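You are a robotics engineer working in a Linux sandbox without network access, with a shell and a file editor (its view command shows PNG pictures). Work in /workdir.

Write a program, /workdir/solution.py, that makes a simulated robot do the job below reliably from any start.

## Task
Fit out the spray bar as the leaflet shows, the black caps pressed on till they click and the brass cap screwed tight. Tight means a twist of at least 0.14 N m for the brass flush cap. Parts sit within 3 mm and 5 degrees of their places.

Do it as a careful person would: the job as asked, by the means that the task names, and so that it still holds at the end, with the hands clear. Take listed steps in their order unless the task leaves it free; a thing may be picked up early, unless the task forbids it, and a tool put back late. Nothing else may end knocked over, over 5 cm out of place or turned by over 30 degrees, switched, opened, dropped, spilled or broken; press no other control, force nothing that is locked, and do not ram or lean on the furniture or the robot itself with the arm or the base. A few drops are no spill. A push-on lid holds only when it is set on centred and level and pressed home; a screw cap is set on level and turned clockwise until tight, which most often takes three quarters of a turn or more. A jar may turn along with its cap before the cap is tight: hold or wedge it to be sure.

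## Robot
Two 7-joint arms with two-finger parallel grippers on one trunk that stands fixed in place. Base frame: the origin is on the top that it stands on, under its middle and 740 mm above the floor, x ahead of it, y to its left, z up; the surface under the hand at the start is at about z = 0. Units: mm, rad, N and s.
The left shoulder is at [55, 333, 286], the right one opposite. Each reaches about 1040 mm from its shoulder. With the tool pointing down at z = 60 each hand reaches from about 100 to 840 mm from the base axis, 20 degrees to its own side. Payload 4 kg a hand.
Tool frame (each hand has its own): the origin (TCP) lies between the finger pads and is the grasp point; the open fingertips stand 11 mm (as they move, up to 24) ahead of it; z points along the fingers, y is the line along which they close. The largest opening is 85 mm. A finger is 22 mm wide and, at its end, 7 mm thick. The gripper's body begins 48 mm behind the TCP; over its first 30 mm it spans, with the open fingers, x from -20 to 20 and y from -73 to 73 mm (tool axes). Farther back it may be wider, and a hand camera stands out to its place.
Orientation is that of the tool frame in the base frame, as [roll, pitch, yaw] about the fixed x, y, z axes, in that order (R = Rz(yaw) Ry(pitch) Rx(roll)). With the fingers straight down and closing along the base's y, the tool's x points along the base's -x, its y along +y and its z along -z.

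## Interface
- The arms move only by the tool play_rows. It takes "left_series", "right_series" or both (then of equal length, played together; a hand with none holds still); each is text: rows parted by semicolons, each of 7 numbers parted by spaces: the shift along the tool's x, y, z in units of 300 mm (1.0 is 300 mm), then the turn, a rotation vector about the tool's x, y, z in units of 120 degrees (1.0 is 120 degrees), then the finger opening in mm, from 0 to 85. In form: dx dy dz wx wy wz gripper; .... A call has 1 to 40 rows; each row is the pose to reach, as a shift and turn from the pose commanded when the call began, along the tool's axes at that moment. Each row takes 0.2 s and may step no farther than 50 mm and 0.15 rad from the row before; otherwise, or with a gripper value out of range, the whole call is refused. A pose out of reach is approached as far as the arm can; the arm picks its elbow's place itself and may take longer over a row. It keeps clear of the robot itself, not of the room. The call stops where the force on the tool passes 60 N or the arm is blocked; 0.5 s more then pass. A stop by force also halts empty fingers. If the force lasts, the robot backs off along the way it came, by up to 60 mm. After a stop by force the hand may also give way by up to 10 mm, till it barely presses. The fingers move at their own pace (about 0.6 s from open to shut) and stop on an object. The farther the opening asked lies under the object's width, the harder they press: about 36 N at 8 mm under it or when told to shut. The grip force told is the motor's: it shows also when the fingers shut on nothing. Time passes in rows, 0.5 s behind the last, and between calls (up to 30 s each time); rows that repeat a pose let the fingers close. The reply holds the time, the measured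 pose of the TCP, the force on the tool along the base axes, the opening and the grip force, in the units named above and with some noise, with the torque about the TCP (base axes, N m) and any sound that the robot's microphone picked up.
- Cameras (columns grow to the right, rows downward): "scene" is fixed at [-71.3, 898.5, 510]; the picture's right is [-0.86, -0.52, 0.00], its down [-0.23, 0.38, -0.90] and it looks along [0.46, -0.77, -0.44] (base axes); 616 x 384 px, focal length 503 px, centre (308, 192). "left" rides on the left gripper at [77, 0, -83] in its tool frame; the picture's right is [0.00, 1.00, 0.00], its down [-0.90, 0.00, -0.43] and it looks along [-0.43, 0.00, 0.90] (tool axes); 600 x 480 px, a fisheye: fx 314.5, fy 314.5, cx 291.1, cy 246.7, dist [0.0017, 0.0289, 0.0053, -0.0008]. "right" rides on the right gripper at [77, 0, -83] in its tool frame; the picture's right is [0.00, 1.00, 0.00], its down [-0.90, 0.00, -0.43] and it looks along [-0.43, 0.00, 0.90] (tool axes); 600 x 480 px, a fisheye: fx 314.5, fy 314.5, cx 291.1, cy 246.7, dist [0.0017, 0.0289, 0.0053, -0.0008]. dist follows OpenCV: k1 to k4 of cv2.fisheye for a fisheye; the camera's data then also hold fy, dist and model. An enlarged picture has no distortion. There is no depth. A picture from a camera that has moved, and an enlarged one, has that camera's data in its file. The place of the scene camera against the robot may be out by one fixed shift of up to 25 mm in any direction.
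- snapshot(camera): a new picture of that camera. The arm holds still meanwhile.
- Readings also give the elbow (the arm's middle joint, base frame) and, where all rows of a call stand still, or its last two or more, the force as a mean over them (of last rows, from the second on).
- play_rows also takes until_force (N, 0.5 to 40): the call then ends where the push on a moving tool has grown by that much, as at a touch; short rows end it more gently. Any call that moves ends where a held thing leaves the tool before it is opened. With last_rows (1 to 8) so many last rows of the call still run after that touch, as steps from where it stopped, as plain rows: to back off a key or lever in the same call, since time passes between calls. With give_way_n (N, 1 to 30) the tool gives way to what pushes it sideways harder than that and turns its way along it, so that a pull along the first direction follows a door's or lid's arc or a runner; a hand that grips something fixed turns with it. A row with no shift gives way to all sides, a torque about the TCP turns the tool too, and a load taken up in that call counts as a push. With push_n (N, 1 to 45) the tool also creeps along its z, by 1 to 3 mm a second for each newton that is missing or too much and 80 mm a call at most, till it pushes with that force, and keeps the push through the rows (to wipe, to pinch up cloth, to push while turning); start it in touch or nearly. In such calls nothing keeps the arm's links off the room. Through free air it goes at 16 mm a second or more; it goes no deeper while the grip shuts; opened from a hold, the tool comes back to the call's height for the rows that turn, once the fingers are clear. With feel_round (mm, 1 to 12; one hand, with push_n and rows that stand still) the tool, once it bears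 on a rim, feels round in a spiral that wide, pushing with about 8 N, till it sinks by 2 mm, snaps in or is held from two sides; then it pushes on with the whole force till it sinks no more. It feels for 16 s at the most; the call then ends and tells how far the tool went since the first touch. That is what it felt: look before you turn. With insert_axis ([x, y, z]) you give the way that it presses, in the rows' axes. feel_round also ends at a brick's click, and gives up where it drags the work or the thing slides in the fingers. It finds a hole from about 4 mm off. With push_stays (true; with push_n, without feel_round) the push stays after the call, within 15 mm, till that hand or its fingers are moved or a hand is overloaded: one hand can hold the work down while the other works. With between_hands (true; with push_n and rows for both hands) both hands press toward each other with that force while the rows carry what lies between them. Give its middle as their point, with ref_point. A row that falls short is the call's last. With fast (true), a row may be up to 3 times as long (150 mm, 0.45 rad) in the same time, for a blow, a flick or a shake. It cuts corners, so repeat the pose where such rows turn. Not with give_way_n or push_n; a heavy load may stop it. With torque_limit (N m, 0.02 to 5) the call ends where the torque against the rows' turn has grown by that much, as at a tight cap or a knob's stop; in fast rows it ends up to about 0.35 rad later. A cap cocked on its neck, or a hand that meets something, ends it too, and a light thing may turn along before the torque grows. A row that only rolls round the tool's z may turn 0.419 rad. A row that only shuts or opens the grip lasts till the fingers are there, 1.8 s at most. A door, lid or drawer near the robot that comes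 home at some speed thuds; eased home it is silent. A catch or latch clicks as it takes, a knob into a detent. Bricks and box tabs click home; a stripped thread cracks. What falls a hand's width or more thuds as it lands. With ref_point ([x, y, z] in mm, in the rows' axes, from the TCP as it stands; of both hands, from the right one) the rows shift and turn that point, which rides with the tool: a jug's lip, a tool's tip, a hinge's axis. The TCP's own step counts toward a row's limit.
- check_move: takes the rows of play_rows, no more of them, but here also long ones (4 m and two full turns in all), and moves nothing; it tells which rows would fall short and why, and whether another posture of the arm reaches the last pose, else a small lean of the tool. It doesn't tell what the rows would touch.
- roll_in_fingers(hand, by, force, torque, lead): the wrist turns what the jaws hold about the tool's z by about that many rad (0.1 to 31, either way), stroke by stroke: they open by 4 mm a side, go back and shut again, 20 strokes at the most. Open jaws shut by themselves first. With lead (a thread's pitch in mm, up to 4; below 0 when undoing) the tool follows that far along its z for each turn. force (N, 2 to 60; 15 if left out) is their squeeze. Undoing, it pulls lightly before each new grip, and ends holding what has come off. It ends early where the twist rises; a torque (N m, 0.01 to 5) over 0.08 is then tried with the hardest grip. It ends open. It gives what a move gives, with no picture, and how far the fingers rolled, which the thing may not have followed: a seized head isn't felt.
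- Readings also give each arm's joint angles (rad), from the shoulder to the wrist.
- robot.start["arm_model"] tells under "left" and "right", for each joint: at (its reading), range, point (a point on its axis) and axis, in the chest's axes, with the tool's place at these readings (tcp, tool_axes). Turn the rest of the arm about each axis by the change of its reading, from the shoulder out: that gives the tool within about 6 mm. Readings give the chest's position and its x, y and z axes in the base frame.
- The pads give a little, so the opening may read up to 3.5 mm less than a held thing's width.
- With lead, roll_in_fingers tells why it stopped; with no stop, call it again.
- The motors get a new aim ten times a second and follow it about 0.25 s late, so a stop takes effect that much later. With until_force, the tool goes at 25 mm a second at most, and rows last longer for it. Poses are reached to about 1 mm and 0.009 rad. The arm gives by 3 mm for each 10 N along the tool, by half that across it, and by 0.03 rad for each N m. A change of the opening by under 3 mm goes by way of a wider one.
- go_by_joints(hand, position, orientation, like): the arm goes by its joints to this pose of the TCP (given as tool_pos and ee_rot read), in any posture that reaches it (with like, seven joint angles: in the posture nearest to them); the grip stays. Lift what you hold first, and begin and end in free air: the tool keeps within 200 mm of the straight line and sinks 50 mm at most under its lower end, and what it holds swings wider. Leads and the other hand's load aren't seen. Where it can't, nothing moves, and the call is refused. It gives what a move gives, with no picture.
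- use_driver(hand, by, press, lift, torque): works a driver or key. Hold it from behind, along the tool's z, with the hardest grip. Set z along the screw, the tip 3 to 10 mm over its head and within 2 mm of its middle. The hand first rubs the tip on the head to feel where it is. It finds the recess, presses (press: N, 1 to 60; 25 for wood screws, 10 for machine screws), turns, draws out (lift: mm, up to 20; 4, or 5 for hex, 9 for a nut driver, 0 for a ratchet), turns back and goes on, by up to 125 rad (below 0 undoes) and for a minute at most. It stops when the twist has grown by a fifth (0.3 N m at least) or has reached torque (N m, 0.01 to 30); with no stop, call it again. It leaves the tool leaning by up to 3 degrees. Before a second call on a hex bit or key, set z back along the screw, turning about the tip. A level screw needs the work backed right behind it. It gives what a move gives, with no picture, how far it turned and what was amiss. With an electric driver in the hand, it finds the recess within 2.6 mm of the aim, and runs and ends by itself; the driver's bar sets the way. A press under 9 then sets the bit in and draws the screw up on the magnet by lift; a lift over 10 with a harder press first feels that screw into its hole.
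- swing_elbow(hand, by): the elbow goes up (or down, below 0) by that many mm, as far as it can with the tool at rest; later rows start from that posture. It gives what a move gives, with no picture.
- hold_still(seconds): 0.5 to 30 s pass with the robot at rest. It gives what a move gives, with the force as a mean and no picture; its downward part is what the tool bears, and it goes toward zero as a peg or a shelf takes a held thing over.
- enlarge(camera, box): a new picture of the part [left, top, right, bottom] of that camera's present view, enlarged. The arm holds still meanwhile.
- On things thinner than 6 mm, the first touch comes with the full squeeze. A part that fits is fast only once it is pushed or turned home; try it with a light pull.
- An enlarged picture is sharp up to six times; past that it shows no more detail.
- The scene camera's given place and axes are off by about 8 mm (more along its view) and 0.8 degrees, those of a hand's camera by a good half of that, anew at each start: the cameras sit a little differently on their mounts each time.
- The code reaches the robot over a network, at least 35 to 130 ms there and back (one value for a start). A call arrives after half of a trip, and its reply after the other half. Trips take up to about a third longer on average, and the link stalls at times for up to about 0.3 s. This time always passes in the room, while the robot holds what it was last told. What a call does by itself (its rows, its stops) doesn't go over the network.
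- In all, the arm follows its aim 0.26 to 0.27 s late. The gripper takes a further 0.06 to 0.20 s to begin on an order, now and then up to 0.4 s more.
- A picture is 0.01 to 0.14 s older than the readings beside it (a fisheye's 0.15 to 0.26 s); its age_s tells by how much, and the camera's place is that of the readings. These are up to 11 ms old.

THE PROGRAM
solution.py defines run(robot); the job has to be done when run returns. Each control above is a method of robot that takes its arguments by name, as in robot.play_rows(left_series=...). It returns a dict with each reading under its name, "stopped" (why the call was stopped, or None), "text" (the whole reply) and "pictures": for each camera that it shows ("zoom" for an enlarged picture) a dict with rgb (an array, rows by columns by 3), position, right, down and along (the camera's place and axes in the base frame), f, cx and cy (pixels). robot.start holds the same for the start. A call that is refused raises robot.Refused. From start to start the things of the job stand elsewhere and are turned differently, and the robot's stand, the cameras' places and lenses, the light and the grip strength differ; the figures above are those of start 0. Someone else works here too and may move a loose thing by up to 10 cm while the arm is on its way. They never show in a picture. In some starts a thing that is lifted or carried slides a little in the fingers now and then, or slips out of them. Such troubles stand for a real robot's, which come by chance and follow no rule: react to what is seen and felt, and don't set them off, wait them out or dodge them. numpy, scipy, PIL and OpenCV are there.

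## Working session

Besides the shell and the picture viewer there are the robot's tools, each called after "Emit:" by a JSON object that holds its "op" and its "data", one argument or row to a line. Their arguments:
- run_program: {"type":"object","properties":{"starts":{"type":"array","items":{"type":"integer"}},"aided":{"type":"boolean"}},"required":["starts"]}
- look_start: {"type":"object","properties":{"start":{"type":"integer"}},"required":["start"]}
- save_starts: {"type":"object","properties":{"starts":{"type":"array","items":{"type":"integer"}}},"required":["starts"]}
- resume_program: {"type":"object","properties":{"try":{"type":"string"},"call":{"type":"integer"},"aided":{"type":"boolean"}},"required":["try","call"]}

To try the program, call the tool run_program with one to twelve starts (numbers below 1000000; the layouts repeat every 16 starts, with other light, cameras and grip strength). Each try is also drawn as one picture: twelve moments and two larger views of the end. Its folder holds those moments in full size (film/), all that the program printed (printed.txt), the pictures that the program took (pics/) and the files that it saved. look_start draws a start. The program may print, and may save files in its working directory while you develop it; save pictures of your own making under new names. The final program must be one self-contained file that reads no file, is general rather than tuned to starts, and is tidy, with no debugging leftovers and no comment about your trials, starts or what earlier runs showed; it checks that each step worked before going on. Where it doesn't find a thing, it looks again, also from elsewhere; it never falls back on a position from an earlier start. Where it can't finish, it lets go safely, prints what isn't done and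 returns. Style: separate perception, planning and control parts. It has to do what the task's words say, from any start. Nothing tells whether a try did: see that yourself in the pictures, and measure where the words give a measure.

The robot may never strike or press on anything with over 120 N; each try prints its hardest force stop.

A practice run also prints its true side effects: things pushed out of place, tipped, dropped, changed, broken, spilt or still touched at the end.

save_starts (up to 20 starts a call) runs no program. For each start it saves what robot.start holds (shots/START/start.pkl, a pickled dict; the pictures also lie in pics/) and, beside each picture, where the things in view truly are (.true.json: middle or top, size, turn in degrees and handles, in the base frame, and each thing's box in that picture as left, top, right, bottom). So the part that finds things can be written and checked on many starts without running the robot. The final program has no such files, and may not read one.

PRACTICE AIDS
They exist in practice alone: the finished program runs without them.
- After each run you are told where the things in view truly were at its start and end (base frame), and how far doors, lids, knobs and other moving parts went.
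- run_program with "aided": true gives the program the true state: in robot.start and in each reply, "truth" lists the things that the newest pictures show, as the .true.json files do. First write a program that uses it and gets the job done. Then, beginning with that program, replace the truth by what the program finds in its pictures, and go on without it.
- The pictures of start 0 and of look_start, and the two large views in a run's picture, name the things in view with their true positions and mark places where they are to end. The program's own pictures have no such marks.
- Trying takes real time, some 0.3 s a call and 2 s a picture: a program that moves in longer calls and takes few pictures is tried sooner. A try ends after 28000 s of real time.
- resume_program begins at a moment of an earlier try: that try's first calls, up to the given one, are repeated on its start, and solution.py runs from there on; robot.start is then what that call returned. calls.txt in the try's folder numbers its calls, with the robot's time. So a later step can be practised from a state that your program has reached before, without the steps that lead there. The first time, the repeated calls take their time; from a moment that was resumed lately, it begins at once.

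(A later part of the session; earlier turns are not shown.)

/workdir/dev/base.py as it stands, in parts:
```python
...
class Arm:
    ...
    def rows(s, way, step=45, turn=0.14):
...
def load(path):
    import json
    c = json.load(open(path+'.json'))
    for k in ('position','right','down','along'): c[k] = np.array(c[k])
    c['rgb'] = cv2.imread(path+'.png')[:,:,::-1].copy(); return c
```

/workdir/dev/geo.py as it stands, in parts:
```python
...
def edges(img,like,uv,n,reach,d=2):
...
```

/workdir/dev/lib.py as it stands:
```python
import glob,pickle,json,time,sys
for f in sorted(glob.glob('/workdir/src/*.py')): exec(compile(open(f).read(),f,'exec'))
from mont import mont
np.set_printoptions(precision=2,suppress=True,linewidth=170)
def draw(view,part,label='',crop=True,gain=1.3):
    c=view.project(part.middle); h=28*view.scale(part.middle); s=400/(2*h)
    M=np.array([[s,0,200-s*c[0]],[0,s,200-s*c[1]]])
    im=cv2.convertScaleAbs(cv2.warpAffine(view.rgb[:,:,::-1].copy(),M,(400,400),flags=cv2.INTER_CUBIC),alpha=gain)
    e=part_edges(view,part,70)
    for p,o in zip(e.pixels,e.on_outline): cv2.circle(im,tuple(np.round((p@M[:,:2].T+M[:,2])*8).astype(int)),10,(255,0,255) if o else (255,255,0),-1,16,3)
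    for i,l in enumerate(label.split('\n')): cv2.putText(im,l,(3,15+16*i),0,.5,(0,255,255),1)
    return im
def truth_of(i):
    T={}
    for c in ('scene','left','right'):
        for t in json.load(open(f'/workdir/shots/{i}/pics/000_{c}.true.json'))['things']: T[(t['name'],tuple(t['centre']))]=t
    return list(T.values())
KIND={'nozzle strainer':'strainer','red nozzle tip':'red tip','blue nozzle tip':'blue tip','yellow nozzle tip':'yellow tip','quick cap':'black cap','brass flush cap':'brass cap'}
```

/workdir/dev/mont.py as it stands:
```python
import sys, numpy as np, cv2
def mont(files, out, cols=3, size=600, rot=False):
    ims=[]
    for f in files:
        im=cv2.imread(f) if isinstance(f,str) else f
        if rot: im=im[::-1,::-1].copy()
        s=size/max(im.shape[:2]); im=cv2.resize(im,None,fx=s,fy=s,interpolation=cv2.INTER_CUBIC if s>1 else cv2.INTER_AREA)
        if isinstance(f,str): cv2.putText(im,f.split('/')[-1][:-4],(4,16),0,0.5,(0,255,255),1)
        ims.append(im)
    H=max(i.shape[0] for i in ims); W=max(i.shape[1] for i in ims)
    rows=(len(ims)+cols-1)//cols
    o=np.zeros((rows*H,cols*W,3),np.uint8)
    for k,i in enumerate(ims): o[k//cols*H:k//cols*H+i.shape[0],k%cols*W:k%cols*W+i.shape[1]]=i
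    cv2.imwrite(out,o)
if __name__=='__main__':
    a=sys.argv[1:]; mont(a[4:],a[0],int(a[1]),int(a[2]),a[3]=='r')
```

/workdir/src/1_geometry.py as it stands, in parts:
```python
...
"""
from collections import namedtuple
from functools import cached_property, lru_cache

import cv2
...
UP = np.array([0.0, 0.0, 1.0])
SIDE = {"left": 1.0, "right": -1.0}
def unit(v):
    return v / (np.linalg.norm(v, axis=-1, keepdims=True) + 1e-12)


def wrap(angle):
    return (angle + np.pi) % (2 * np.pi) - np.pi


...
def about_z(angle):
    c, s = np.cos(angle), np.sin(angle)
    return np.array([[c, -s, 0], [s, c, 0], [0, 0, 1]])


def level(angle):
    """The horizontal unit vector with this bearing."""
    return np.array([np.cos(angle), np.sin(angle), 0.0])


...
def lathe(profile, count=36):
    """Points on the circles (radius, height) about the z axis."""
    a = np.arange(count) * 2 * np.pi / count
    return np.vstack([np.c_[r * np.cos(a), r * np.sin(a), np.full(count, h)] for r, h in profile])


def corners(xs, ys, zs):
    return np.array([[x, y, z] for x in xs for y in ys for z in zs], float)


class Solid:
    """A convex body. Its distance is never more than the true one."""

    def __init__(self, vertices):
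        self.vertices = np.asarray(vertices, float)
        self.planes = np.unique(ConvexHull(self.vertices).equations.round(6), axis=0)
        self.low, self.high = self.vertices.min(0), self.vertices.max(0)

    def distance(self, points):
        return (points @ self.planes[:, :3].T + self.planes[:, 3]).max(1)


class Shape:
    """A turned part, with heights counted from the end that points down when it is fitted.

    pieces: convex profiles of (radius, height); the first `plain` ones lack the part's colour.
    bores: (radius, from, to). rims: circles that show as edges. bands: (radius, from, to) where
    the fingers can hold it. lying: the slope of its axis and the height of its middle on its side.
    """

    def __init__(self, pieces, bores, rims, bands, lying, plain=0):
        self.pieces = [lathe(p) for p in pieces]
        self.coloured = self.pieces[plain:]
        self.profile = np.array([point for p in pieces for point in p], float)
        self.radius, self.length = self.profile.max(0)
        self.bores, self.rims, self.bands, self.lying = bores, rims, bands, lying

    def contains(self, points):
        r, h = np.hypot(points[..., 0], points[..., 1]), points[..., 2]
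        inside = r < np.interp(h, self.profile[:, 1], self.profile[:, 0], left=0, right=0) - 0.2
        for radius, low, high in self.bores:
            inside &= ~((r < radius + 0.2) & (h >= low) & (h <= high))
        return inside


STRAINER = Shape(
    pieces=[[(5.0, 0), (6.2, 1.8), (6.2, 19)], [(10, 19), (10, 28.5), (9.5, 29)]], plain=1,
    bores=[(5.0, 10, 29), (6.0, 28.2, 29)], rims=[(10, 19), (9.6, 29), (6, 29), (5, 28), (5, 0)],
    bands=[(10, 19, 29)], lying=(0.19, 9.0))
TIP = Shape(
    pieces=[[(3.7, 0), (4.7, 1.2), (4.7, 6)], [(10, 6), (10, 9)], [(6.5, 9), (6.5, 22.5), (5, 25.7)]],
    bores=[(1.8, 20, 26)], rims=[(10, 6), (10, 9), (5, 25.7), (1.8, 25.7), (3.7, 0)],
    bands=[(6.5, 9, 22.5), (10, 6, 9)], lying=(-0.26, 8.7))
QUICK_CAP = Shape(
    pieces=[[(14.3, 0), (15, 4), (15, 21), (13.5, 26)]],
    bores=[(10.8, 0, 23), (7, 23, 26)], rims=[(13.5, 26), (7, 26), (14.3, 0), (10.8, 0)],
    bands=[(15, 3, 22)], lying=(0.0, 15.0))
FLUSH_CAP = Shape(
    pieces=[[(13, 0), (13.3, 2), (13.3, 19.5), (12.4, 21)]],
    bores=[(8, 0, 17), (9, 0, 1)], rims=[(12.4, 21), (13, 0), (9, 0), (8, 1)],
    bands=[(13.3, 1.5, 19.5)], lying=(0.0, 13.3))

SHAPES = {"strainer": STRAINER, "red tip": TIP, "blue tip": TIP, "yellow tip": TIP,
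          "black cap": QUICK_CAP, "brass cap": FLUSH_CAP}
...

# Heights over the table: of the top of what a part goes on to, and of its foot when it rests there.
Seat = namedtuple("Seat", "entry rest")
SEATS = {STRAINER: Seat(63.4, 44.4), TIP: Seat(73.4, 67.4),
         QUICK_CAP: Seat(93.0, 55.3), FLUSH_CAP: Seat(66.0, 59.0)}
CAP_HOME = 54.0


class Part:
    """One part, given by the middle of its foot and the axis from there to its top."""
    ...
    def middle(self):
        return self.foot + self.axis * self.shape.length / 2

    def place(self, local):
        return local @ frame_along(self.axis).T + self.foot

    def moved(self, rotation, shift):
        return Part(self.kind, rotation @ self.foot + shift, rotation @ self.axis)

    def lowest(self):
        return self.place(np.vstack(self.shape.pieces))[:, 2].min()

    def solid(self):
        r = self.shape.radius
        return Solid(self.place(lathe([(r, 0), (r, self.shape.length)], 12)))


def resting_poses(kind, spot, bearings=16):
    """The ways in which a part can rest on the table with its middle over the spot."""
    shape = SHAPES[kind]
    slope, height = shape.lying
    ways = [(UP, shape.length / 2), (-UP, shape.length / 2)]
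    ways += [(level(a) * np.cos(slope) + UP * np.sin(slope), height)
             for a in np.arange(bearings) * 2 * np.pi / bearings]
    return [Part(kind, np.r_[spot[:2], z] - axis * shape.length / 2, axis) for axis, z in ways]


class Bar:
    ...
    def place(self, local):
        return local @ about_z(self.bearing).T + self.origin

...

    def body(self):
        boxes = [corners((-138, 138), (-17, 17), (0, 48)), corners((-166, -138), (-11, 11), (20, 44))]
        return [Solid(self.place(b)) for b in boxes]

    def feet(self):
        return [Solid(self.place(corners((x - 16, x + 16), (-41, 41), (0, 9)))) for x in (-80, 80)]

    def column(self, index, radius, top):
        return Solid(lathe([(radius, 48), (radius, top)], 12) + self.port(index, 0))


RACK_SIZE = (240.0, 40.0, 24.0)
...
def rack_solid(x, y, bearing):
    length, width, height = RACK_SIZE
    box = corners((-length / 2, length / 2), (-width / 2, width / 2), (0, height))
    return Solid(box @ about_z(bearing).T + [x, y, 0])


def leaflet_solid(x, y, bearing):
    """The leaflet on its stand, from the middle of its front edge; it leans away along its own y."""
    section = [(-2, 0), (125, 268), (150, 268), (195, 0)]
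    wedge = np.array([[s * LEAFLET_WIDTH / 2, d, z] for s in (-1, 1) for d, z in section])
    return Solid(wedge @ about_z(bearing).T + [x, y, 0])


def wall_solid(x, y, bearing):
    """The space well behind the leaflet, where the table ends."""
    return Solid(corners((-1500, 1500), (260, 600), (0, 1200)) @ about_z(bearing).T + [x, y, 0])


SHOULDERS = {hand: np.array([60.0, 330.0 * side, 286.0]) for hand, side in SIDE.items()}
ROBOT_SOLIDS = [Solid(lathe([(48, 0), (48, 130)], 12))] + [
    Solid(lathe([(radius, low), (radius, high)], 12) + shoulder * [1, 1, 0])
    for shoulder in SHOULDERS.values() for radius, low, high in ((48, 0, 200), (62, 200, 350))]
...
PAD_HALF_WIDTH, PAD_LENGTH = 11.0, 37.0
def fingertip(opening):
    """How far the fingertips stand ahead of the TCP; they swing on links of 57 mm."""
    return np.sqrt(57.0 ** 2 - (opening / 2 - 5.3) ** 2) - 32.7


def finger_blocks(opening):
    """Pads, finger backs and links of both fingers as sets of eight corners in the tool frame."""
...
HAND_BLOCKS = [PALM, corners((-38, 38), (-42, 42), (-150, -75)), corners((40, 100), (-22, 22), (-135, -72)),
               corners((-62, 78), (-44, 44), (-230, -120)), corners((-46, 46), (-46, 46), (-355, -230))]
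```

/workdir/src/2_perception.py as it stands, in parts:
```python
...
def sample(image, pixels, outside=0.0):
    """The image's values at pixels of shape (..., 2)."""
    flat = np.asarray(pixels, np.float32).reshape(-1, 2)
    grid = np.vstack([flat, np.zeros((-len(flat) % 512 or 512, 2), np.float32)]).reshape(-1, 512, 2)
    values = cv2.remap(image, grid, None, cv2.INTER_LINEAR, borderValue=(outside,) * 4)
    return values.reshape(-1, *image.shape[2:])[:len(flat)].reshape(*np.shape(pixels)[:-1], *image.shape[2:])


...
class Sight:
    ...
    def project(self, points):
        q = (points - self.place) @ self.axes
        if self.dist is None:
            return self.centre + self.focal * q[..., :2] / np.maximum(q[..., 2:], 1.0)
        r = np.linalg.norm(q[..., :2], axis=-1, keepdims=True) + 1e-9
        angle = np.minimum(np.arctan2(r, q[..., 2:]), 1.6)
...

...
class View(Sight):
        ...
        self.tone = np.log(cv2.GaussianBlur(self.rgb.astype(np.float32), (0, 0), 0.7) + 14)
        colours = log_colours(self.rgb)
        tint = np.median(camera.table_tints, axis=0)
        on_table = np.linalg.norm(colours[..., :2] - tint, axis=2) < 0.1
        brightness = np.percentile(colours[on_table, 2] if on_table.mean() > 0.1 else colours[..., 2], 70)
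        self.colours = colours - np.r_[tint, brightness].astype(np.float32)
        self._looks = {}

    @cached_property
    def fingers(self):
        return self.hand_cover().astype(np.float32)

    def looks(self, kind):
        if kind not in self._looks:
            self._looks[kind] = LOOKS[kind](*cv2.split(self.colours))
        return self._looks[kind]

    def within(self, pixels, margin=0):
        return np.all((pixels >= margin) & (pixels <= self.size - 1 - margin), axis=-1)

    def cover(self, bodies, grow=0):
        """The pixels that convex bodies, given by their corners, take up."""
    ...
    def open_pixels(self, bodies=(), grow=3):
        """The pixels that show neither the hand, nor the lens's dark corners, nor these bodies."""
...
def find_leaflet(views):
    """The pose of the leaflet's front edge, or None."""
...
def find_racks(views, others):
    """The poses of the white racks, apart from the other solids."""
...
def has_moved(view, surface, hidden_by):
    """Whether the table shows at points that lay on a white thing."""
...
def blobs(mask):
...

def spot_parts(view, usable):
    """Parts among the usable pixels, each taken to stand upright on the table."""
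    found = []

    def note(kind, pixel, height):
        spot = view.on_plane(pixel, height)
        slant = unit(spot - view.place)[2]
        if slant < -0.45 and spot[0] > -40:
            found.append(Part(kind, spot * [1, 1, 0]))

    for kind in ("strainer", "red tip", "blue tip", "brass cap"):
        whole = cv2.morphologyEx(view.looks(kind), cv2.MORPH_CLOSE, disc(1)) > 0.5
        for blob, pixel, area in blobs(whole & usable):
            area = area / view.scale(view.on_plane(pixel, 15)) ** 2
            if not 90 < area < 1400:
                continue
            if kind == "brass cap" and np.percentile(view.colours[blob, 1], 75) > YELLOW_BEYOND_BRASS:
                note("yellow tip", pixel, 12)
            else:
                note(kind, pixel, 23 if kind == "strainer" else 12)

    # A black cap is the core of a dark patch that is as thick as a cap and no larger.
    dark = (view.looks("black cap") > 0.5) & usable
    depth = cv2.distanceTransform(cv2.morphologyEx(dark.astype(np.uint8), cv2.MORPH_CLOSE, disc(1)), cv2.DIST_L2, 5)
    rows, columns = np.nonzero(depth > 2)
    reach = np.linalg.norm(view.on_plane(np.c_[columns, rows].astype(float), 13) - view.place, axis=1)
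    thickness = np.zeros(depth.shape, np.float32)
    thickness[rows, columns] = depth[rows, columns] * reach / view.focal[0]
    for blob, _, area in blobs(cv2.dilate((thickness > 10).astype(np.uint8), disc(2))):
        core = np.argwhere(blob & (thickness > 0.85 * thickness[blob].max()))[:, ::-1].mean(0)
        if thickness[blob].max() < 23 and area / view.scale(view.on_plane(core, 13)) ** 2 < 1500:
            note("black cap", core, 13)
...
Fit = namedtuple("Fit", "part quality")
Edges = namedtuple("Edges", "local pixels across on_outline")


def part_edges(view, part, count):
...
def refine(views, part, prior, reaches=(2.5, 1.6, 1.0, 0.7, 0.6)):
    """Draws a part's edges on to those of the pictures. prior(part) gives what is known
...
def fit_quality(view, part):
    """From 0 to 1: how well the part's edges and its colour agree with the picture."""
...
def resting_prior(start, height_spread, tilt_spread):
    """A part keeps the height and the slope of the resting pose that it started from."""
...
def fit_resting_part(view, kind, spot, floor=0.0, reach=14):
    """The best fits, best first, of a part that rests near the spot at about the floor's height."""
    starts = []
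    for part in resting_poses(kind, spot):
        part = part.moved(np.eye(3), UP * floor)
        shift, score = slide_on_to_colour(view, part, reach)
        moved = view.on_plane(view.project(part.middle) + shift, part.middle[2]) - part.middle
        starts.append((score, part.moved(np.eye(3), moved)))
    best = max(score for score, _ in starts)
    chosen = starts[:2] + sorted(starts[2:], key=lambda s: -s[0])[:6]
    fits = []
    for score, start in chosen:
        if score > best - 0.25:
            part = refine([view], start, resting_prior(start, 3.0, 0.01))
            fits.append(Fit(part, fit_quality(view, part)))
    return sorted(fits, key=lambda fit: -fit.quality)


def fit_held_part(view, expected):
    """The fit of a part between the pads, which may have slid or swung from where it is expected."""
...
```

```bash
cd /workdir && python3 - <<'E'
p='src/1_geometry.py'; s=open(p).read()
s=s.replace('''from collections import namedtuple
from functools import cached_property, lru_cache
''','''import heapq
from collections import namedtuple
from functools import cached_property, lru_cache
''')
s=s.replace('''    """A convex body. Its distance is never more than the true one."""

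    def __init__(self, vertices):
        self.vertices = np.asarray(vertices, float)
        self.planes = np.unique(ConvexHull(self.vertices).equations.round(6), axis=0)
        self.low, self.high = self.vertices.min(0), self.vertices.max(0)
''','''    """A convex body, grown by a margin. Its distance is never more than the true one."""

    def __init__(self, vertices, margin=0.0):
        self.vertices = np.asarray(vertices, float)
        self.planes = np.unique(ConvexHull(self.vertices).equations.round(6), axis=0) - [0, 0, 0, margin]
        self.low, self.high = self.vertices.min(0) - margin, self.vertices.max(0) + margin
''')
s=s.replace('''    bores: (radius, from, to). rims: circles that show as edges. bands: (radius, from, to) where
    the fingers can hold it.''','''    bores: (radius, from, to). rims: circles that show as edges. bands: (radius, from, to) where
    the fingers should hold it.''')
s=s.replace("bands=[(10, 19, 29)]","bands=[(10, 20, 29)]").replace("bands=[(6.5, 9, 22.5), (10, 6, 9)]","bands=[(6.5, 11, 22.5), (10, 6, 9)]")
s=s.replace("bands=[(15, 3, 22)]","bands=[(15, 7, 22)]").replace("bands=[(13.3, 1.5, 19.5)]","bands=[(13.3, 5, 19.5)]")
s=s.replace('''    def solid(self):
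        r = self.shape.radius
        return Solid(self.place(lathe([(r, 0), (r, self.shape.length)], 12)))
''','''    @cached_property
    def solid(self):
        r = self.shape.radius
        return Solid(self.place(lathe([(r, 0), (r, self.shape.length)], 12)), 0.5)
''')
s=s.replace('''    def body(self):
        boxes = [corners((-138, 138), (-17, 17), (0, 48)), corners((-166, -138), (-11, 11), (20, 44))]
        return [Solid(self.place(b)) for b in boxes]

    def feet(self):
        return [Solid(self.place(corners((x - 16, x + 16), (-41, 41), (0, 9)))) for x in (-80, 80)]

    def column(self, index, radius, top):
        return Solid(lathe([(radius, 48), (radius, top)], 12) + self.port(index, 0))
''','''    def seated(self, kind, index):
        return Part(kind, self.port(index, SEATS[SHAPES[kind]].home))

    @cached_property
    def body(self):
        return Solid(self.place(corners((-138, 138), (-17, 17), (0, 48))))

    @cached_property
    def inlet(self):
        return Solid(self.place(corners((-166, -138), (-11, 11), (20, 44))))

    @cached_property
    def feet(self):
        return [Solid(self.place(corners((x - 16, x + 16), (-41, 41), (0, 6)))) for x in (-80, 80)]

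    @cached_property
    def ports(self):
        return [Solid(lathe([(14, 48), (14, 53), (10.5, 64)], 12) + self.port(k, 0)) for k in range(6)]
''')
s=s.replace('''# Heights over the table: of the top of what a part goes on to, and of its foot when it rests there.
Seat = namedtuple("Seat", "entry rest")
SEATS = {STRAINER: Seat(63.4, 44.4), TIP: Seat(73.4, 67.4),
         QUICK_CAP: Seat(93.0, 55.3), FLUSH_CAP: Seat(66.0, 59.0)}
CAP_HOME = 54.0
''','''FLUSH_PORT = 5
TIGHT_TWIST = 0.14

# Heights over the table: the top of what a part goes on to, its foot when it has been set on,
# and its foot when it has been pressed or screwed home.
Seat = namedtuple("Seat", "entry rest home")
SEATS = {STRAINER: Seat(63.4, 44.4, 44.4), TIP: Seat(73.4, 67.2, 67.2),
         QUICK_CAP: Seat(93.0, 55.3, 54.0), FLUSH_CAP: Seat(66.0, 59.0, 54.0)}
''').replace("]\n\nFLUSH_PORT","]\nFLUSH_PORT")
s=s.replace("return Solid(box @ about_z(bearing).T + [x, y, 0])","return Solid(box @ about_z(bearing).T + [x, y, 0], 1.5)")
s=s.replace("return Solid(wedge @ about_z(bearing).T + [x, y, 0])","return Solid(wedge @ about_z(bearing).T + [x, y, 0], 6.0)")
open(p,'w').write(s)

p='src/2_perception.py'; s=open(p).read()
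s=s.replace('''def spot_parts(view, usable):
    """Parts among the usable pixels, each taken to stand upright on the table."""''','''def spot_parts(view, usable):
    """Parts among the pixels usable for their kind, each taken to stand upright on the table."""''')
s=s.replace("blobs(whole & usable)","blobs(whole & usable[kind])").replace('''> 0.5) & usable
''','''> 0.5) & usable["black cap"]
''')
s+='''

def two_view_fit(views, part, floors):
    """The part as all the views place it; it is set on a floor if it plainly rests there."""
    def loose(other):
        return np.r_[(other.middle - part.middle) / 10, (other.axis - part.axis) / 0.15]

    free = refine(views, part, loose) if len(views) > 1 else part
    if min(fit_quality(view, free) for view in views) < PLAIN_FIT - 0.15:
        free = part
    bearing = np.arctan2(free.axis[1], free.axis[0])
    for floor in floors:
        for rest in resting_poses(part.kind, free.middle, [bearing]):
            rest = rest.moved(np.eye(3), UP * floor)
            if abs(rest.middle[2] - free.middle[2]) < 3 and rest.axis @ free.axis > np.cos(0.12):
                return refine(views[-1:], rest, resting_prior(rest, 0.03, 0.001), (2.0, 1.0, 0.6))
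    return free


def locate(views, kinds, spot, floors):
    """The fit of the part near the spot: found in the last view, made exact with all of them."""
    fits = [fit for kind in kinds for floor in floors for fit in fit_resting_part(views[-1], kind, spot, floor)]
    best = max(fits, key=lambda fit: fit.quality)
    return Fit(two_view_fit(views, best.part, floors), best.quality)


def follow_held_part(view, expected):
    """Where the part between the pads now is, or None if it can't be made out.

    The picture tells its distance poorly, so that is kept unless the part has plainly slid.
    """
    fit = fit_held_part(view, expected)
    if fit.quality < PLAIN_FIT - 0.1:
        return None
    ray = unit(expected.middle - view.place)
    shift = fit.part.middle - expected.middle
    across = shift - ray * (shift @ ray)
    if np.linalg.norm(across) < 1.0 and abs(shift @ ray) < 3 and fit.part.axis @ expected.axis > np.cos(0.07):
        return expected.moved(np.eye(3), across)
    return fit.part


def fit_on_port(view, expected):
    """The fit of a part that should stand on a port: its place is known better than its height."""
    def prior(part):
        return np.r_[(part.foot - expected.foot) / [0.15, 0.15, 4.0], part.axis[:2] / 0.02]

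    parts = [refine([view], expected.moved(np.eye(3), UP * lift), prior) for lift in (0, 4, 9)]
    return max((Fit(part, fit_quality(view, part)) for part in parts), key=lambda fit: fit.quality)


# ---- What is known about the table ----

def lookalikes(kind):
    """The kinds that a wide picture may mistake for each other."""
    golden = ("yellow tip", "brass cap")
    return golden if kind in golden else (kind,)


def apart(a, b):
    return np.linalg.norm((a.middle - b.middle)[:2])


class Scene:
    """The bar, the things around it, the loose parts and the parts that have been fitted."""

    def __init__(self):
        self.bar, self.leaflet, self.racks = None, None, []
        self.loose = {}
        self.false_alarms = []
        self.fitted = [[] for _ in range(6)]

    def furniture(self):
        solids = [rack_solid(*pose) for pose in self.racks] + ROBOT_SOLIDS
        if self.leaflet is not None:
            solids.append(leaflet_solid(*self.leaflet))
        return solids

    def solids(self, but_part=None, but_port=None):
        solids = self.furniture() + [part.solid for part in self.loose if part is not but_part]
        if self.leaflet is not None:
            solids.append(wall_solid(*self.leaflet))
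        if self.bar is not None:
            solids += [self.bar.body, self.bar.inlet] + self.bar.feet
            for k in range(6):
                if k != but_port:
                    solids += [self.bar.ports[k]] + [part.solid for part in self.fitted[k]]
        return solids

    def floors(self, spot):
        """The heights of the surfaces on which a part near the spot may rest."""
        tops = [(rack_solid(*pose), RACK_SIZE[2]) for pose in self.racks]
        tops += [(solid, solid.high[2]) for solid in [self.bar.body] + self.bar.feet]
        return [0.0] + [z for solid, z in tops if solid.distance(np.array([[*spot[:2], 3.0]]))[0] < 3]

    def survey(self, views, hands):
        """Finds the leaflet, the racks and the parts anew."""
        leaflet = find_leaflet(views)
        self.leaflet = self.leaflet if leaflet is None else leaflet
        self.racks = []
        self.racks = find_racks(views, self.furniture() + [self.bar.body])
        self.false_alarms = []
        for view, other_hand in zip(views, hands):
            self.update_parts(view, other_hand)

    def furniture_has_moved(self, view, other_hand):
        hidden_by = other_hand + [solid.vertices for solid in ROBOT_SOLIDS]
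        surfaces = [corners(np.linspace(-108, 108, 10), (-10, 10), (RACK_SIZE[2],)) @ about_z(a).T + [x, y, 0]
                    for x, y, a in self.racks]
        if self.leaflet is not None:
            x, y, a = self.leaflet
            surfaces.append(corners(np.linspace(-195, 195, 14), (12,), (20,)) @ about_z(a).T + [x, y, 0])
        return any(has_moved(view, surface, hidden_by) for surface in surfaces)

    def usable_pixels(self, view, other_hand):
        """For each kind, the pixels in which nothing known could be mistaken for it."""
        hiding = ROBOT_SOLIDS + [part.solid for stack in self.fitted for part in stack]
        if self.leaflet is not None:
            hiding = hiding + [leaflet_solid(*self.leaflet)]
        usable = dict.fromkeys(SHAPES, view.open_pixels(other_hand + [solid.vertices for solid in hiding], 4))
        for kinds, solids in ((lookalikes("brass cap"), self.bar.ports + [self.bar.inlet]), (["black cap"], self.bar.feet)):
            for kind in kinds:
                usable[kind] = usable[kind] & ~view.cover([solid.vertices for solid in solids], 3)
        return usable

    def update_parts(self, view, other_hand):
        """Merges what a wide picture shows into the loose parts, each kept with its likely error."""
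        def error(part):
            ray = part.middle - view.place
            return 0.01 * np.linalg.norm(ray) / unit(ray)[2] ** 2

        usable = self.usable_pixels(view, other_hand)
        blocked = view.cover([self.bar.body.vertices] + [rack_solid(*pose).vertices for pose in self.racks])
        spotted = [part for part in spot_parts(view, usable)
                   if not any(apart(part, alarm) < 15 and alarm.kind == part.kind for alarm in self.false_alarms)]
        for known, known_error in list(self.loose.items()):
            twins = [part for part in spotted if part.kind in lookalikes(known.kind)
                     and apart(part, known) < 14 + error(known) + known_error]
            if twins:
                twin = min(twins, key=lambda part: apart(part, known))
                spotted.remove(twin)
                if error(twin) < 1.2 * known_error or apart(twin, known) > 4 + 2 * error(twin):
                    self.replace(known, twin, error(twin))
            elif error(known) < 8:
                pixels = view.project(known.solid.vertices)
                if sample((usable[known.kind] & ~blocked).astype(np.float32), pixels).min() > 0.99:
                    del self.loose[known]
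        self.loose.update({part: error(part) for part in spotted})

    def replace(self, old, new, error):
        self.loose.pop(old, None)
        self.loose[new] = error

    def dismiss(self, part):
        self.loose.pop(part, None)
        self.false_alarms.append(part)
'''
s=s.replace('''Edges = namedtuple("Edges", "local pixels across on_outline")
''','''Edges = namedtuple("Edges", "local pixels across on_outline")
PLAIN_FIT = 0.5
''')
s=s.replace("for part in resting_poses(kind, spot):","for part in resting_poses(kind, spot, np.arange(16) * np.pi / 8):")
open(p,'w').write(s)
p='src/1_geometry.py'; s=open(p).read()
s=s.replace("def resting_poses(kind, spot, bearings=16):","def resting_poses(kind, spot, bearings):").replace('''    ways += [(level(a) * np.cos(slope) + UP * np.sin(slope), height)
             for a in np.arange(bearings) * 2 * np.pi / bearings]''','''    ways += [(level(a) * np.cos(slope) + UP * np.sin(slope), height) for a in bearings]''')
open(p,'w').write(s)
E
cat > src/3_planning.py <<'E'


# ======================================================================================
# Planning: reach, clear ways, holds on a part and poses to look from
# ======================================================================================

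UPPER_ARM, FOREARM, WRIST = 421.0, 314.0, 309.5
POINTING_DOWN = np.diag([-1.0, 1.0, -1.0])
ROW_SHIFT, ROW_TURN = 45.0, 0.13
MOST_LEAN = np.radians(62)


class Pose:
    """A pose of the tool. With no lean it points down; a positive lean lifts the camera's side."""

    def __init__(self, position, yaw, lean=0.0, roll=0.0):
        self.position, self.angles = np.array(position, float), np.array([yaw, lean, roll], float)
        self.yaw, self.lean = yaw, lean
        self.rotation = Rotation.from_euler("ZYX", self.angles).as_matrix() @ POINTING_DOWN
        self.wrist = self.position - self.rotation[:, 2] * WRIST

    @classmethod
    def of(cls, position, rotation):
        return cls(position, *Rotation.from_matrix(rotation @ POINTING_DOWN).as_euler("ZYX"))

    @classmethod
    def putting(cls, tool_point, point, yaw, lean=0.0):
        """The pose that brings a point of the tool frame to a point of the room."""
        return cls(point - cls(point, yaw, lean).rotation @ tool_point, yaw, lean)

    def shifted(self, shift):
        return Pose(self.position + shift, *self.angles)

    def raised(self, by):
        return self.shifted(UP * by)

    def at_height(self, z):
        return self.raised(z - self.position[2])

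    def angle_to(self, other):
        return Rotation.from_matrix(self.rotation.T @ other.rotation).magnitude()

    def to_room(self, part):
        return part.moved(self.rotation, self.position)

    def to_tool(self, part):
        return part.moved(self.rotation.T, -self.position @ self.rotation)


def cheapest(options, surcharge):
    """Yields the options (cost, thing) by cost plus surcharge, working out few of the surcharges."""
    ready = []
    for order, (cost, thing) in enumerate(sorted(options, key=lambda option: option[0])):
        while ready and ready[0][0] <= cost:
            yield heapq.heappop(ready)[2]
        extra = surcharge(thing)
        if np.isfinite(extra):
            heapq.heappush(ready, (cost + extra, order, thing))
    while ready:
        yield heapq.heappop(ready)[2]


# ---- Reach ----

Posture = namedtuple("Posture", "span bearing bend twist")


def posture(hand, pose):
    """The arm with its elbow up: its span and bearing from shoulder to wrist, the wrist's bend,
    and the hand's twist, which is 0 at the stop of the last joint."""
    reach = pose.wrist - SHOULDERS[hand]
    span, bearing = np.linalg.norm(reach), np.arctan2(reach[1], reach[0])
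    inner = np.arccos(np.clip((span ** 2 + FOREARM ** 2 - UPPER_ARM ** 2) / (2 * span * FOREARM), -1, 1))
    slope = np.arcsin(reach[2] / span) - inner
    forearm, across = level(bearing) * np.cos(slope) + UP * np.sin(slope), level(bearing + np.pi / 2)
    x, y, z = pose.rotation.T
    hinge = np.cross(forearm, z)
    hinge = hinge * np.sign(hinge @ across) + 0.3 * across
    return Posture(span, bearing, np.arccos(np.clip(forearm @ z, -1, 1)), np.arctan2(-hinge @ x, hinge @ y))


def slack(hand, pose):
    """How far the pose is from the arm's limits: below 0 is out of reach, 1 is at ease."""
    span, bearing, bend, twist = posture(hand, pose)
    return min((span - 246) / 40, (725 - span) / 50, (2.0 - bend) / 0.3, (abs(twist) - 0.15) / 0.5,
               (2.5 - abs(bearing)) / 0.6, 1.0)


def strain(hand, *poses):
    """The cost of working at these poses."""
    least = min(slack(hand, pose) for pose in poses)
    straight_wrist = max(0.0, 0.25 - min(posture(hand, pose).bend for pose in poses))
    return np.inf if least < 0.12 else 0.8 * (1 - least) ** 2 + straight_wrist


def wound_yaw(hand, pose):
    """The pose's yaw, with the whole turns that keep the last joint within its range."""
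    _, bearing, _, twist = posture(hand, pose)
    near = bearing + SIDE[hand] * (SIDE[hand] * twist % (2 * np.pi))
    return near + wrap(pose.yaw - near)


def turning(hand, start, goal):
    return abs(wound_yaw(hand, goal) - wound_yaw(hand, start))


def nearer_hand(point):
    """The hand that works more easily at the point."""
    return min(SIDE, key=lambda hand: abs(np.linalg.norm((point - SHOULDERS[hand])[:2]) - 400))


# ---- Clearance ----

def skin(block, spacing):
    """Points on the faces of a block given by its corners."""
    points = []
    for a, b, c in block[ConvexHull(block).simplices]:
        count = int(max(np.linalg.norm(b - a), np.linalg.norm(c - a), np.linalg.norm(c - b)) / spacing) + 1
        shares = [(i, j) for i in range(count + 1) for j in range(count + 1 - i)]
        points.append(a + np.array(shares) / count @ [b - a, c - a])
    points = np.vstack([block] + points)
    return points[np.unique(np.round(points / (0.6 * spacing)), axis=0, return_index=True)[1]]


@lru_cache(maxsize=None)
def hand_skin(opening):
    return np.vstack([skin(block, 8) for block in finger_blocks(opening)] + [skin(block, 22) for block in HAND_BLOCKS])


def tool_skin(opening, held=None):
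    points = hand_skin(round(opening))
    return points if held is None else np.vstack([points, held.solid.vertices])


def clearance(pose, points, solids, enough=15.0):
    """The gap between points of the tool frame and the solids; -1 if they reach the table."""
    points = points @ pose.rotation.T + pose.position
    if points[:, 2].min() < 0.3:
        return -1.0
    gap, low, high = enough, points.min(0) - enough, points.max(0) + enough
    for solid in solids:
        if (solid.low < high).all() and (solid.high > low).all():
            near = points[points[:, 2] < solid.high[2] + enough]
            near = near[((near > solid.low - enough) & (near < solid.high + enough)).all(1)]
            if len(near):
                gap = min(gap, solid.distance(near).min())
    return gap


def crowding(gap, least=0.5):
    """The cost of passing things by this gap."""
    return np.inf if gap < least else 1.2 * max(0.0, 1 - (gap - least) / 9) ** 2


# ---- Ways ----

def in_rows(curve, shift=ROW_SHIFT):
    """Poses along a curve, a function of 0..1, spaced closely enough to be played as rows."""
    coarse = [curve(s) for s in np.linspace(0, 1, 9)]
    steps = [max(np.linalg.norm(b.position - a.position) / shift, a.angle_to(b) / ROW_TURN)
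             for a, b in zip(coarse, coarse[1:])]
    count = max(1, int(np.ceil(8 * max(steps))))
    return [curve(i / count) for i in range(1, count + 1)]


def line(start, goal, shift=ROW_SHIFT, whole_turn=None):
    """The straight way, turning the short way unless the yaw's whole change is given."""
    change = wrap(goal.angles - start.angles)
    if whole_turn is not None:
        change[0] = whole_turn
    return in_rows(lambda s: Pose(start.position + s * (goal.position - start.position),
                                  *(start.angles + s * change)), shift)


def beeline(hand, start, goal):
    return line(start, goal, whole_turn=wound_yaw(hand, goal) - wound_yaw(hand, start))


def arc(hand, start, goal):
    """The way on which the wrist swings round the shoulder."""
    def polar(pose):
        x, y, _ = pose.wrist - SHOULDERS[hand]
        return np.r_[np.hypot(x, y), np.arctan2(y, x), pose.position[2], wound_yaw(hand, pose), pose.angles[1:]]

    first, last = polar(start), polar(goal)

    def curve(s):
        radius, bearing, z, *angles = first + s * (last - first)
        wrist = SHOULDERS[hand] + radius * level(bearing)
        return Pose(wrist + Pose(wrist, *angles).rotation[:, 2] * WRIST, *angles).at_height(z)

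    return in_rows(curve)


def ways(hand, start, goal, points, solids):
    """Yields clear ways within reach, the low and straight ones first."""
    gap = min(clearance(start, points, solids), clearance(goal, points, solids), 13.0) - 1.0
    ease = min(slack(hand, start), slack(hand, goal), 0.1) - 0.02
    top = max(start.position[2], goal.position[2])
    for height in (None, top, top + 25, top + 60, top + 110, top + 170, max(top + 10, 360.0)):
        first, last = (start, goal) if height is None else (start.at_height(height), goal.at_height(height))
        for route in (beeline, arc):
            way = route(hand, first, last)
            if first.position[2] > start.position[2] + 1:
                way = line(start, first, 35) + way
            if last.position[2] > goal.position[2] + 1:
                way = way + [last] + line(last, goal, 35)
            if all(slack(hand, pose) > ease for pose in way) and \
                    all(clearance(pose, points, solids) > gap for pose in with_halves([start] + way)):
                yield way


def with_halves(way):
    for a, b in zip(way, way[1:]):
        yield Pose((a.position + b.position) / 2, *(a.angles + wrap(b.angles - a.angles) / 2))
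        yield b


# ---- Holding a part and putting it down ----

Grasp = namedtuple("Grasp", "pose held width opening")
Placing = namedtuple("Placing", "pose port")
OVER_GRASP, OVER_ENTRY = 35.0, 10.0


def swing(held):
    """The lean of the tool at which a held part stands upright."""
    return np.arctan2(held.axis[0], -held.axis[2])


def lay_pads(part, lean, axis, band, aside):
    """How the pads best lie on a band of the part, whose axis is given in the tool frame:
    the cost and the part in that frame, or None."""
    radius, low, high = band
    tip = fingertip(2 * radius)
    middles = corners(np.arange(-12, 12.1, 0.5), (0,), tip + np.arange(-20, 6.1, 0.5))
    feet = middles - axis * (low + high) / 2

    def on_pads(heights, offsets, inset):
        marks = feet[:, None] + (axis * heights[:, None] + np.cross([0, 1, 0], axis) * offsets[:, None])
        return (np.abs(marks[..., 0]) <= PAD_HALF_WIDTH - inset) & (marks[..., 2] <= tip - inset)

    heights = np.linspace(low, high, 19)
    contact = on_pads(heights, 0 * heights, 2.0).mean(1) * (high - low)
    pad_corners = corners((-PAD_HALF_WIDTH, PAD_HALF_WIDTH), (0,), (tip,))[None] - feet[:, None]
    overhang = np.maximum(low - (pad_corners @ axis).min(1), 0)
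    over_floor = part.foot[2] - part.lowest() + (pad_corners @ Pose(UP, 0, lean).rotation[2]).min(1)
    allowed = (contact >= min(4.0, 0.8 * (high - low))) & (over_floor > 1.8)
    for wide, height in part.shape.profile[part.shape.profile[:, 0] > radius + 1]:
        if height > part.shape.profile[0, 1] and part.shape is TIP:
            offsets = np.linspace(-1, 1, 9) * np.sqrt(wide ** 2 - radius ** 2)
            allowed &= ~on_pads(np.full(9, height), offsets, -1.5).any(1)
    if not allowed.any():
        return None
    cost = 0.04 * (13 - contact) + 0.06 * overhang + 0.03 * np.abs(middles[:, 0] - aside) + 0.04 * abs(aside)
    best = np.where(allowed, cost, np.inf).argmin()
    return cost[best], Part(part.kind, feet[best], axis)


def stands_straight(part):
    return abs(part.axis[2]) > np.cos(0.03)


def grasps(hand, part, now, solids, upright):
    """Yields ways to grip the part, the best first; with `upright`, only those that let it be stood up."""
    if stands_straight(part):
        headings = [np.radians(np.arange(0, 360, 15)) + now.yaw]
    else:
        headings = [[np.arctan2(part.axis[1], part.axis[0]) + half] for half in (0, np.pi)]
    options = []
    for yaws in headings:
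        for lean in np.radians(np.arange(-40, 61, 10)):
            axis = unit(part.axis @ Pose(UP, yaws[0], lean).rotation * [1, 0, 1])
            lean_upright = abs(np.arctan2(axis[0], -axis[2]))
            if upright and lean_upright > MOST_LEAN:
                continue
            for band in part.shape.bands:
                for aside in (0, -5, 5):
                    laid = lay_pads(part, lean, axis, band, aside)
                    for yaw in yaws if laid else ():
                        pose = Pose.putting(laid[1].middle, part.middle, yaw, lean)
                        cost = laid[0] + 0.5 * abs(lean) + 0.5 * (lean ** 2 + lean_upright ** 2)
                        cost += 0.05 * turning(hand, now, pose)
                        options += [(cost + extra, Grasp(pose, laid[1], 2 * band[0], 2 * band[0] + room))
                                    for room, extra in ((14, 0), (7, 0.3))]

    def surcharge(grasp):
        poses = [grasp.pose, grasp.pose.raised(OVER_GRASP), grasp.pose.raised(80)]
        cost = strain(hand, *poses)
        if np.isfinite(cost):
            gap = min(clearance(pose, tool_skin(grasp.opening), solids) for pose in poses)
            cost += crowding(min(gap, clearance(grasp.pose, tool_skin(grasp.width), solids)))
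        return cost

    return cheapest(options, surcharge)


def grasp_on(grasp, part):
    """The grasp's pose, moved on to the part as it has now been located."""
    yaw = grasp.pose.yaw
    if not stands_straight(part):
        yaw += wrap(2 * (np.arctan2(part.axis[1], part.axis[0]) - yaw)) / 2
    return Pose.putting(grasp.held.middle, part.middle, yaw, grasp.pose.lean)


def over_entry(pose, held):
    """The pose from which the held part is lowered on to its seat."""
    seat = SEATS[held.shape]
    return pose.raised(seat.entry - seat.rest + OVER_ENTRY)


def placings(hand, held, width, now, scene, bar, ports, but_part=None):
    """Yields ways to set a held part on one of the ports, best with the fingers either side of the bar."""
    lean, options = swing(held), []
    for port in ports if abs(lean) < MOST_LEAN + 0.1 else ():
        for angle in np.radians(np.arange(0, 360, 15)):
            pose = Pose.putting(held.foot, bar.port(port, SEATS[held.shape].rest), bar.bearing + angle, lean)
            cost = 0.5 * abs(np.sin(angle)) + 0.04 * turning(hand, now, pose)
            options.append((cost + 0.001 * np.linalg.norm(pose.position - now.position), Placing(pose, port)))

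    def surcharge(placing):
        poses = [placing.pose, over_entry(placing.pose, held), placing.pose.raised(70)]
        cost = strain(hand, *poses)
        if np.isfinite(cost):
            solids = scene.solids(but_part, placing.port)
            cost += crowding(min(clearance(pose, tool_skin(width + 9), solids) for pose in poses), 1.5)
        return cost

    return cheapest(options, surcharge)


def layings(hand, held, width, now, scene, but_part=None):
    """Yields ways to put a held part down in a free place: upright if it can be, else on its side."""
    solids = scene.solids(but_part)
    spots = corners(np.arange(200, 521, 40), SIDE[hand] * np.arange(-200, 521, 40), (10,))
    room = np.minimum(np.min([solid.distance(spots) for solid in solids], axis=0), 100)
    spots = sorted(zip(0.02 * (100 - room) + 0.001 * np.linalg.norm(spots - now.position, axis=1), map(tuple, spots)))
    slope, height = held.shape.lying
    ways_to_rest = [(0.0, held.shape.length / 2, 0.0)] + [(s * (np.pi / 2 - slope), height, 1.0) for s in (-1, 1)]
    options = []
    for spot_cost, spot in spots[:6]:
        for tilt, z, rest_cost in ways_to_rest:
            lean = wrap(swing(held) + tilt)
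            for yaw in np.radians(np.arange(0, 360, 30)) if abs(lean) < MOST_LEAN else ():
                pose = Pose.putting(held.middle, np.r_[spot[:2], z], yaw, lean)
                under = -(tool_skin(width) @ pose.rotation[2] + pose.position[2]).min() + 1
                pose = pose.raised(max(under, 0))
                if under < 8:
                    cost = spot_cost + rest_cost + 0.1 * max(under, 0) + 0.05 * turning(hand, now, pose)
                    options.append((cost, Placing(pose, None)))

    def surcharge(placing):
        gap = clearance(placing.pose, tool_skin(width + 12), solids)
        return strain(hand, placing.pose, placing.pose.raised(60)) + crowding(gap, 5)

    return cheapest(options, surcharge)


STROKE = 1.7


def screwing_poses(hand, scene, bar):
    """Yields poses from which a clockwise stroke on the flush cap stays clear of its neighbour."""
    options = []
    for across in (bar.bearing, bar.bearing + np.pi):
        for off in np.radians([0, -8, 8]):
            z = SEATS[FLUSH_CAP].home + FLUSH_CAP.bands[0][1] + fingertip(2 * FLUSH_CAP.radius)
            options.append((abs(off), Pose(bar.port(FLUSH_PORT, z), across + off + STROKE / 2)))
    solids = scene.solids(but_port=FLUSH_PORT)

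    def surcharge(start):
        stroke = [Pose(start.position, start.yaw - angle) for angle in np.linspace(0, STROKE, 10)]
        if turning(hand, stroke[0], stroke[-1]) > np.pi:
            return np.inf
        gap = min(clearance(pose, tool_skin(2 * FLUSH_CAP.radius + 8), solids) for pose in stroke)
        return strain(hand, *stroke) + crowding(gap, 1.0)

    return cheapest(options, surcharge)


# ---- Poses to look from ----

def home(hand):
    return Pose([370, 450 * SIDE[hand], 380], SIDE[hand] * np.pi / 2)


def survey_poses(hand, round_):
    """High poses whose wide pictures cover this hand's half of the table; each round has others."""
    x, shift, turned = [(400, 0, 0.0), (330, 110, 0.5), (500, 50, -0.4)][round_ % 3]
    side = SIDE[hand]
    return [Pose([x, side * (y + shift), 340], side * (np.pi / 2 + turned)) for y in (500, 260, 20)]


def viewpoints(hand, point, now, solids, height, over, yaws=None):
    """Yields poses from which the camera sees the point. It lies `height` ahead of the TCP and
    `over` towards the camera's side."""
    options = []
    for yaw in now.yaw + np.radians(np.arange(0, 360, 20)) if yaws is None else yaws:
        for lean in np.radians([0, -12, 12, -24, 24, -36, 36]):
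            for share in (1.0, 0.5, 0.0):
                pose = Pose.putting(np.array([over * share, 0, height]), point, yaw, lean)
                cost = 1.5 * abs(lean) + 0.5 * (1 - share) + 0.08 * turning(hand, now, pose)
                options.append((cost, pose))

    def surcharge(pose):
        cost = strain(hand, pose)
        return cost + crowding(clearance(pose, tool_skin(85), solids), 5) if np.isfinite(cost) else cost

    return cheapest(options, surcharge)


def calibration_sights(bar):
    """What a hand looks at to calibrate its camera: (point, height, over, yaws), far and near,
    from across the bar and from both its ends."""
    spread = np.radians([0, -20, 20])
    across = np.r_[bar.bearing + np.pi / 2 + spread, bar.bearing - np.pi / 2 + spread]
    return [(bar.port(2.5), 190, 60, across), (bar.port(2), 45, 10, bar.bearing + spread),
            (bar.port(2), 90, 50, across), (bar.port(2), 45, 10, bar.bearing + np.pi + spread)]
E
cat > dev/t2.py <<'E'
from lib import *
import sys
def scene_of(i):
    T=truth_of(i); sc=Scene()
    for t in T:
        n=t['name']
        if n in KIND:
            k=KIND[n]; c=np.array(t['centre'],float); sh=SHAPES[k]
            if t['tilt']>20:
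                yield_=t
                sc.lying=getattr(sc,'lying',[])+[t]
                p=resting_poses(k,c,[np.radians(t['yaw'])])[2]
            else: p=Part(k,[c[0],c[1],t['foot_top_z'][0]])
            sc.loose[p]=1
    return sc,T
if __name__=='__main__':
    for i in (8,1,6,12):
        sc,T=scene_of(i)
        for t in T:
            if t['name'] not in KIND or t['tilt']>20: print(i,t)
E
cd dev && python3 t2.py
```

```text
1 {'name': 'nozzle strainer', 'centre': [368.0, 236.0, 9.0], 'size': [20.0, 20.0, 29.0], 'yaw': 96.0, 'tilt': 79, 'foot_top_z': [-8.0, 25.0], 'box': [461, 160, 477, 182]}
6 {'name': 'red nozzle tip', 'centre': [493.0, -119.0, 9.0], 'size': [20.0, 20.0, 26.0], 'yaw': 129.0, 'tilt': 105, 'foot_top_z': [-8.0, 25.0], 'box': [368, 163, 385, 186]}
12 {'name': 'leaflet', 'centre': [524.0, 5.0, 133.0], 'size': [420.0, 193.0, 265.0], 'yaw': -44.0, 'tilt': 0, 'foot_top_z': [0.0, 265.0], 'box': [450, 91, 660, 527]}
```

```bash
cd /workdir/dev && python3 - <<'E'
from lib import *
for i in range(16):
    T=truth_of(i); print(i,len(T),[(t['name'],t['centre'],t['yaw']) for t in T if t['name'] not in KIND])
print(json.load(open('../shots/12/pics/000_scene.true.json')).keys())
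ims=[cv2.imread(f'../shots/{i}/pics/000_{c}.png') for i in (12,7) for c in ('scene','left','right')]
mont(ims,'../view/a.png',3,600)
E
```

```text
0 16 []
1 16 []
2 16 []
3 16 []
4 16 []
5 16 []
6 16 []
7 16 []
8 16 []
9 16 []
10 16 []
11 16 []
12 16 [('leaflet', [524.0, 5.0, 133.0], -44.0)]
13 16 []
14 16 []
15 16 []
dict_keys(['time_s', 'things'])
```

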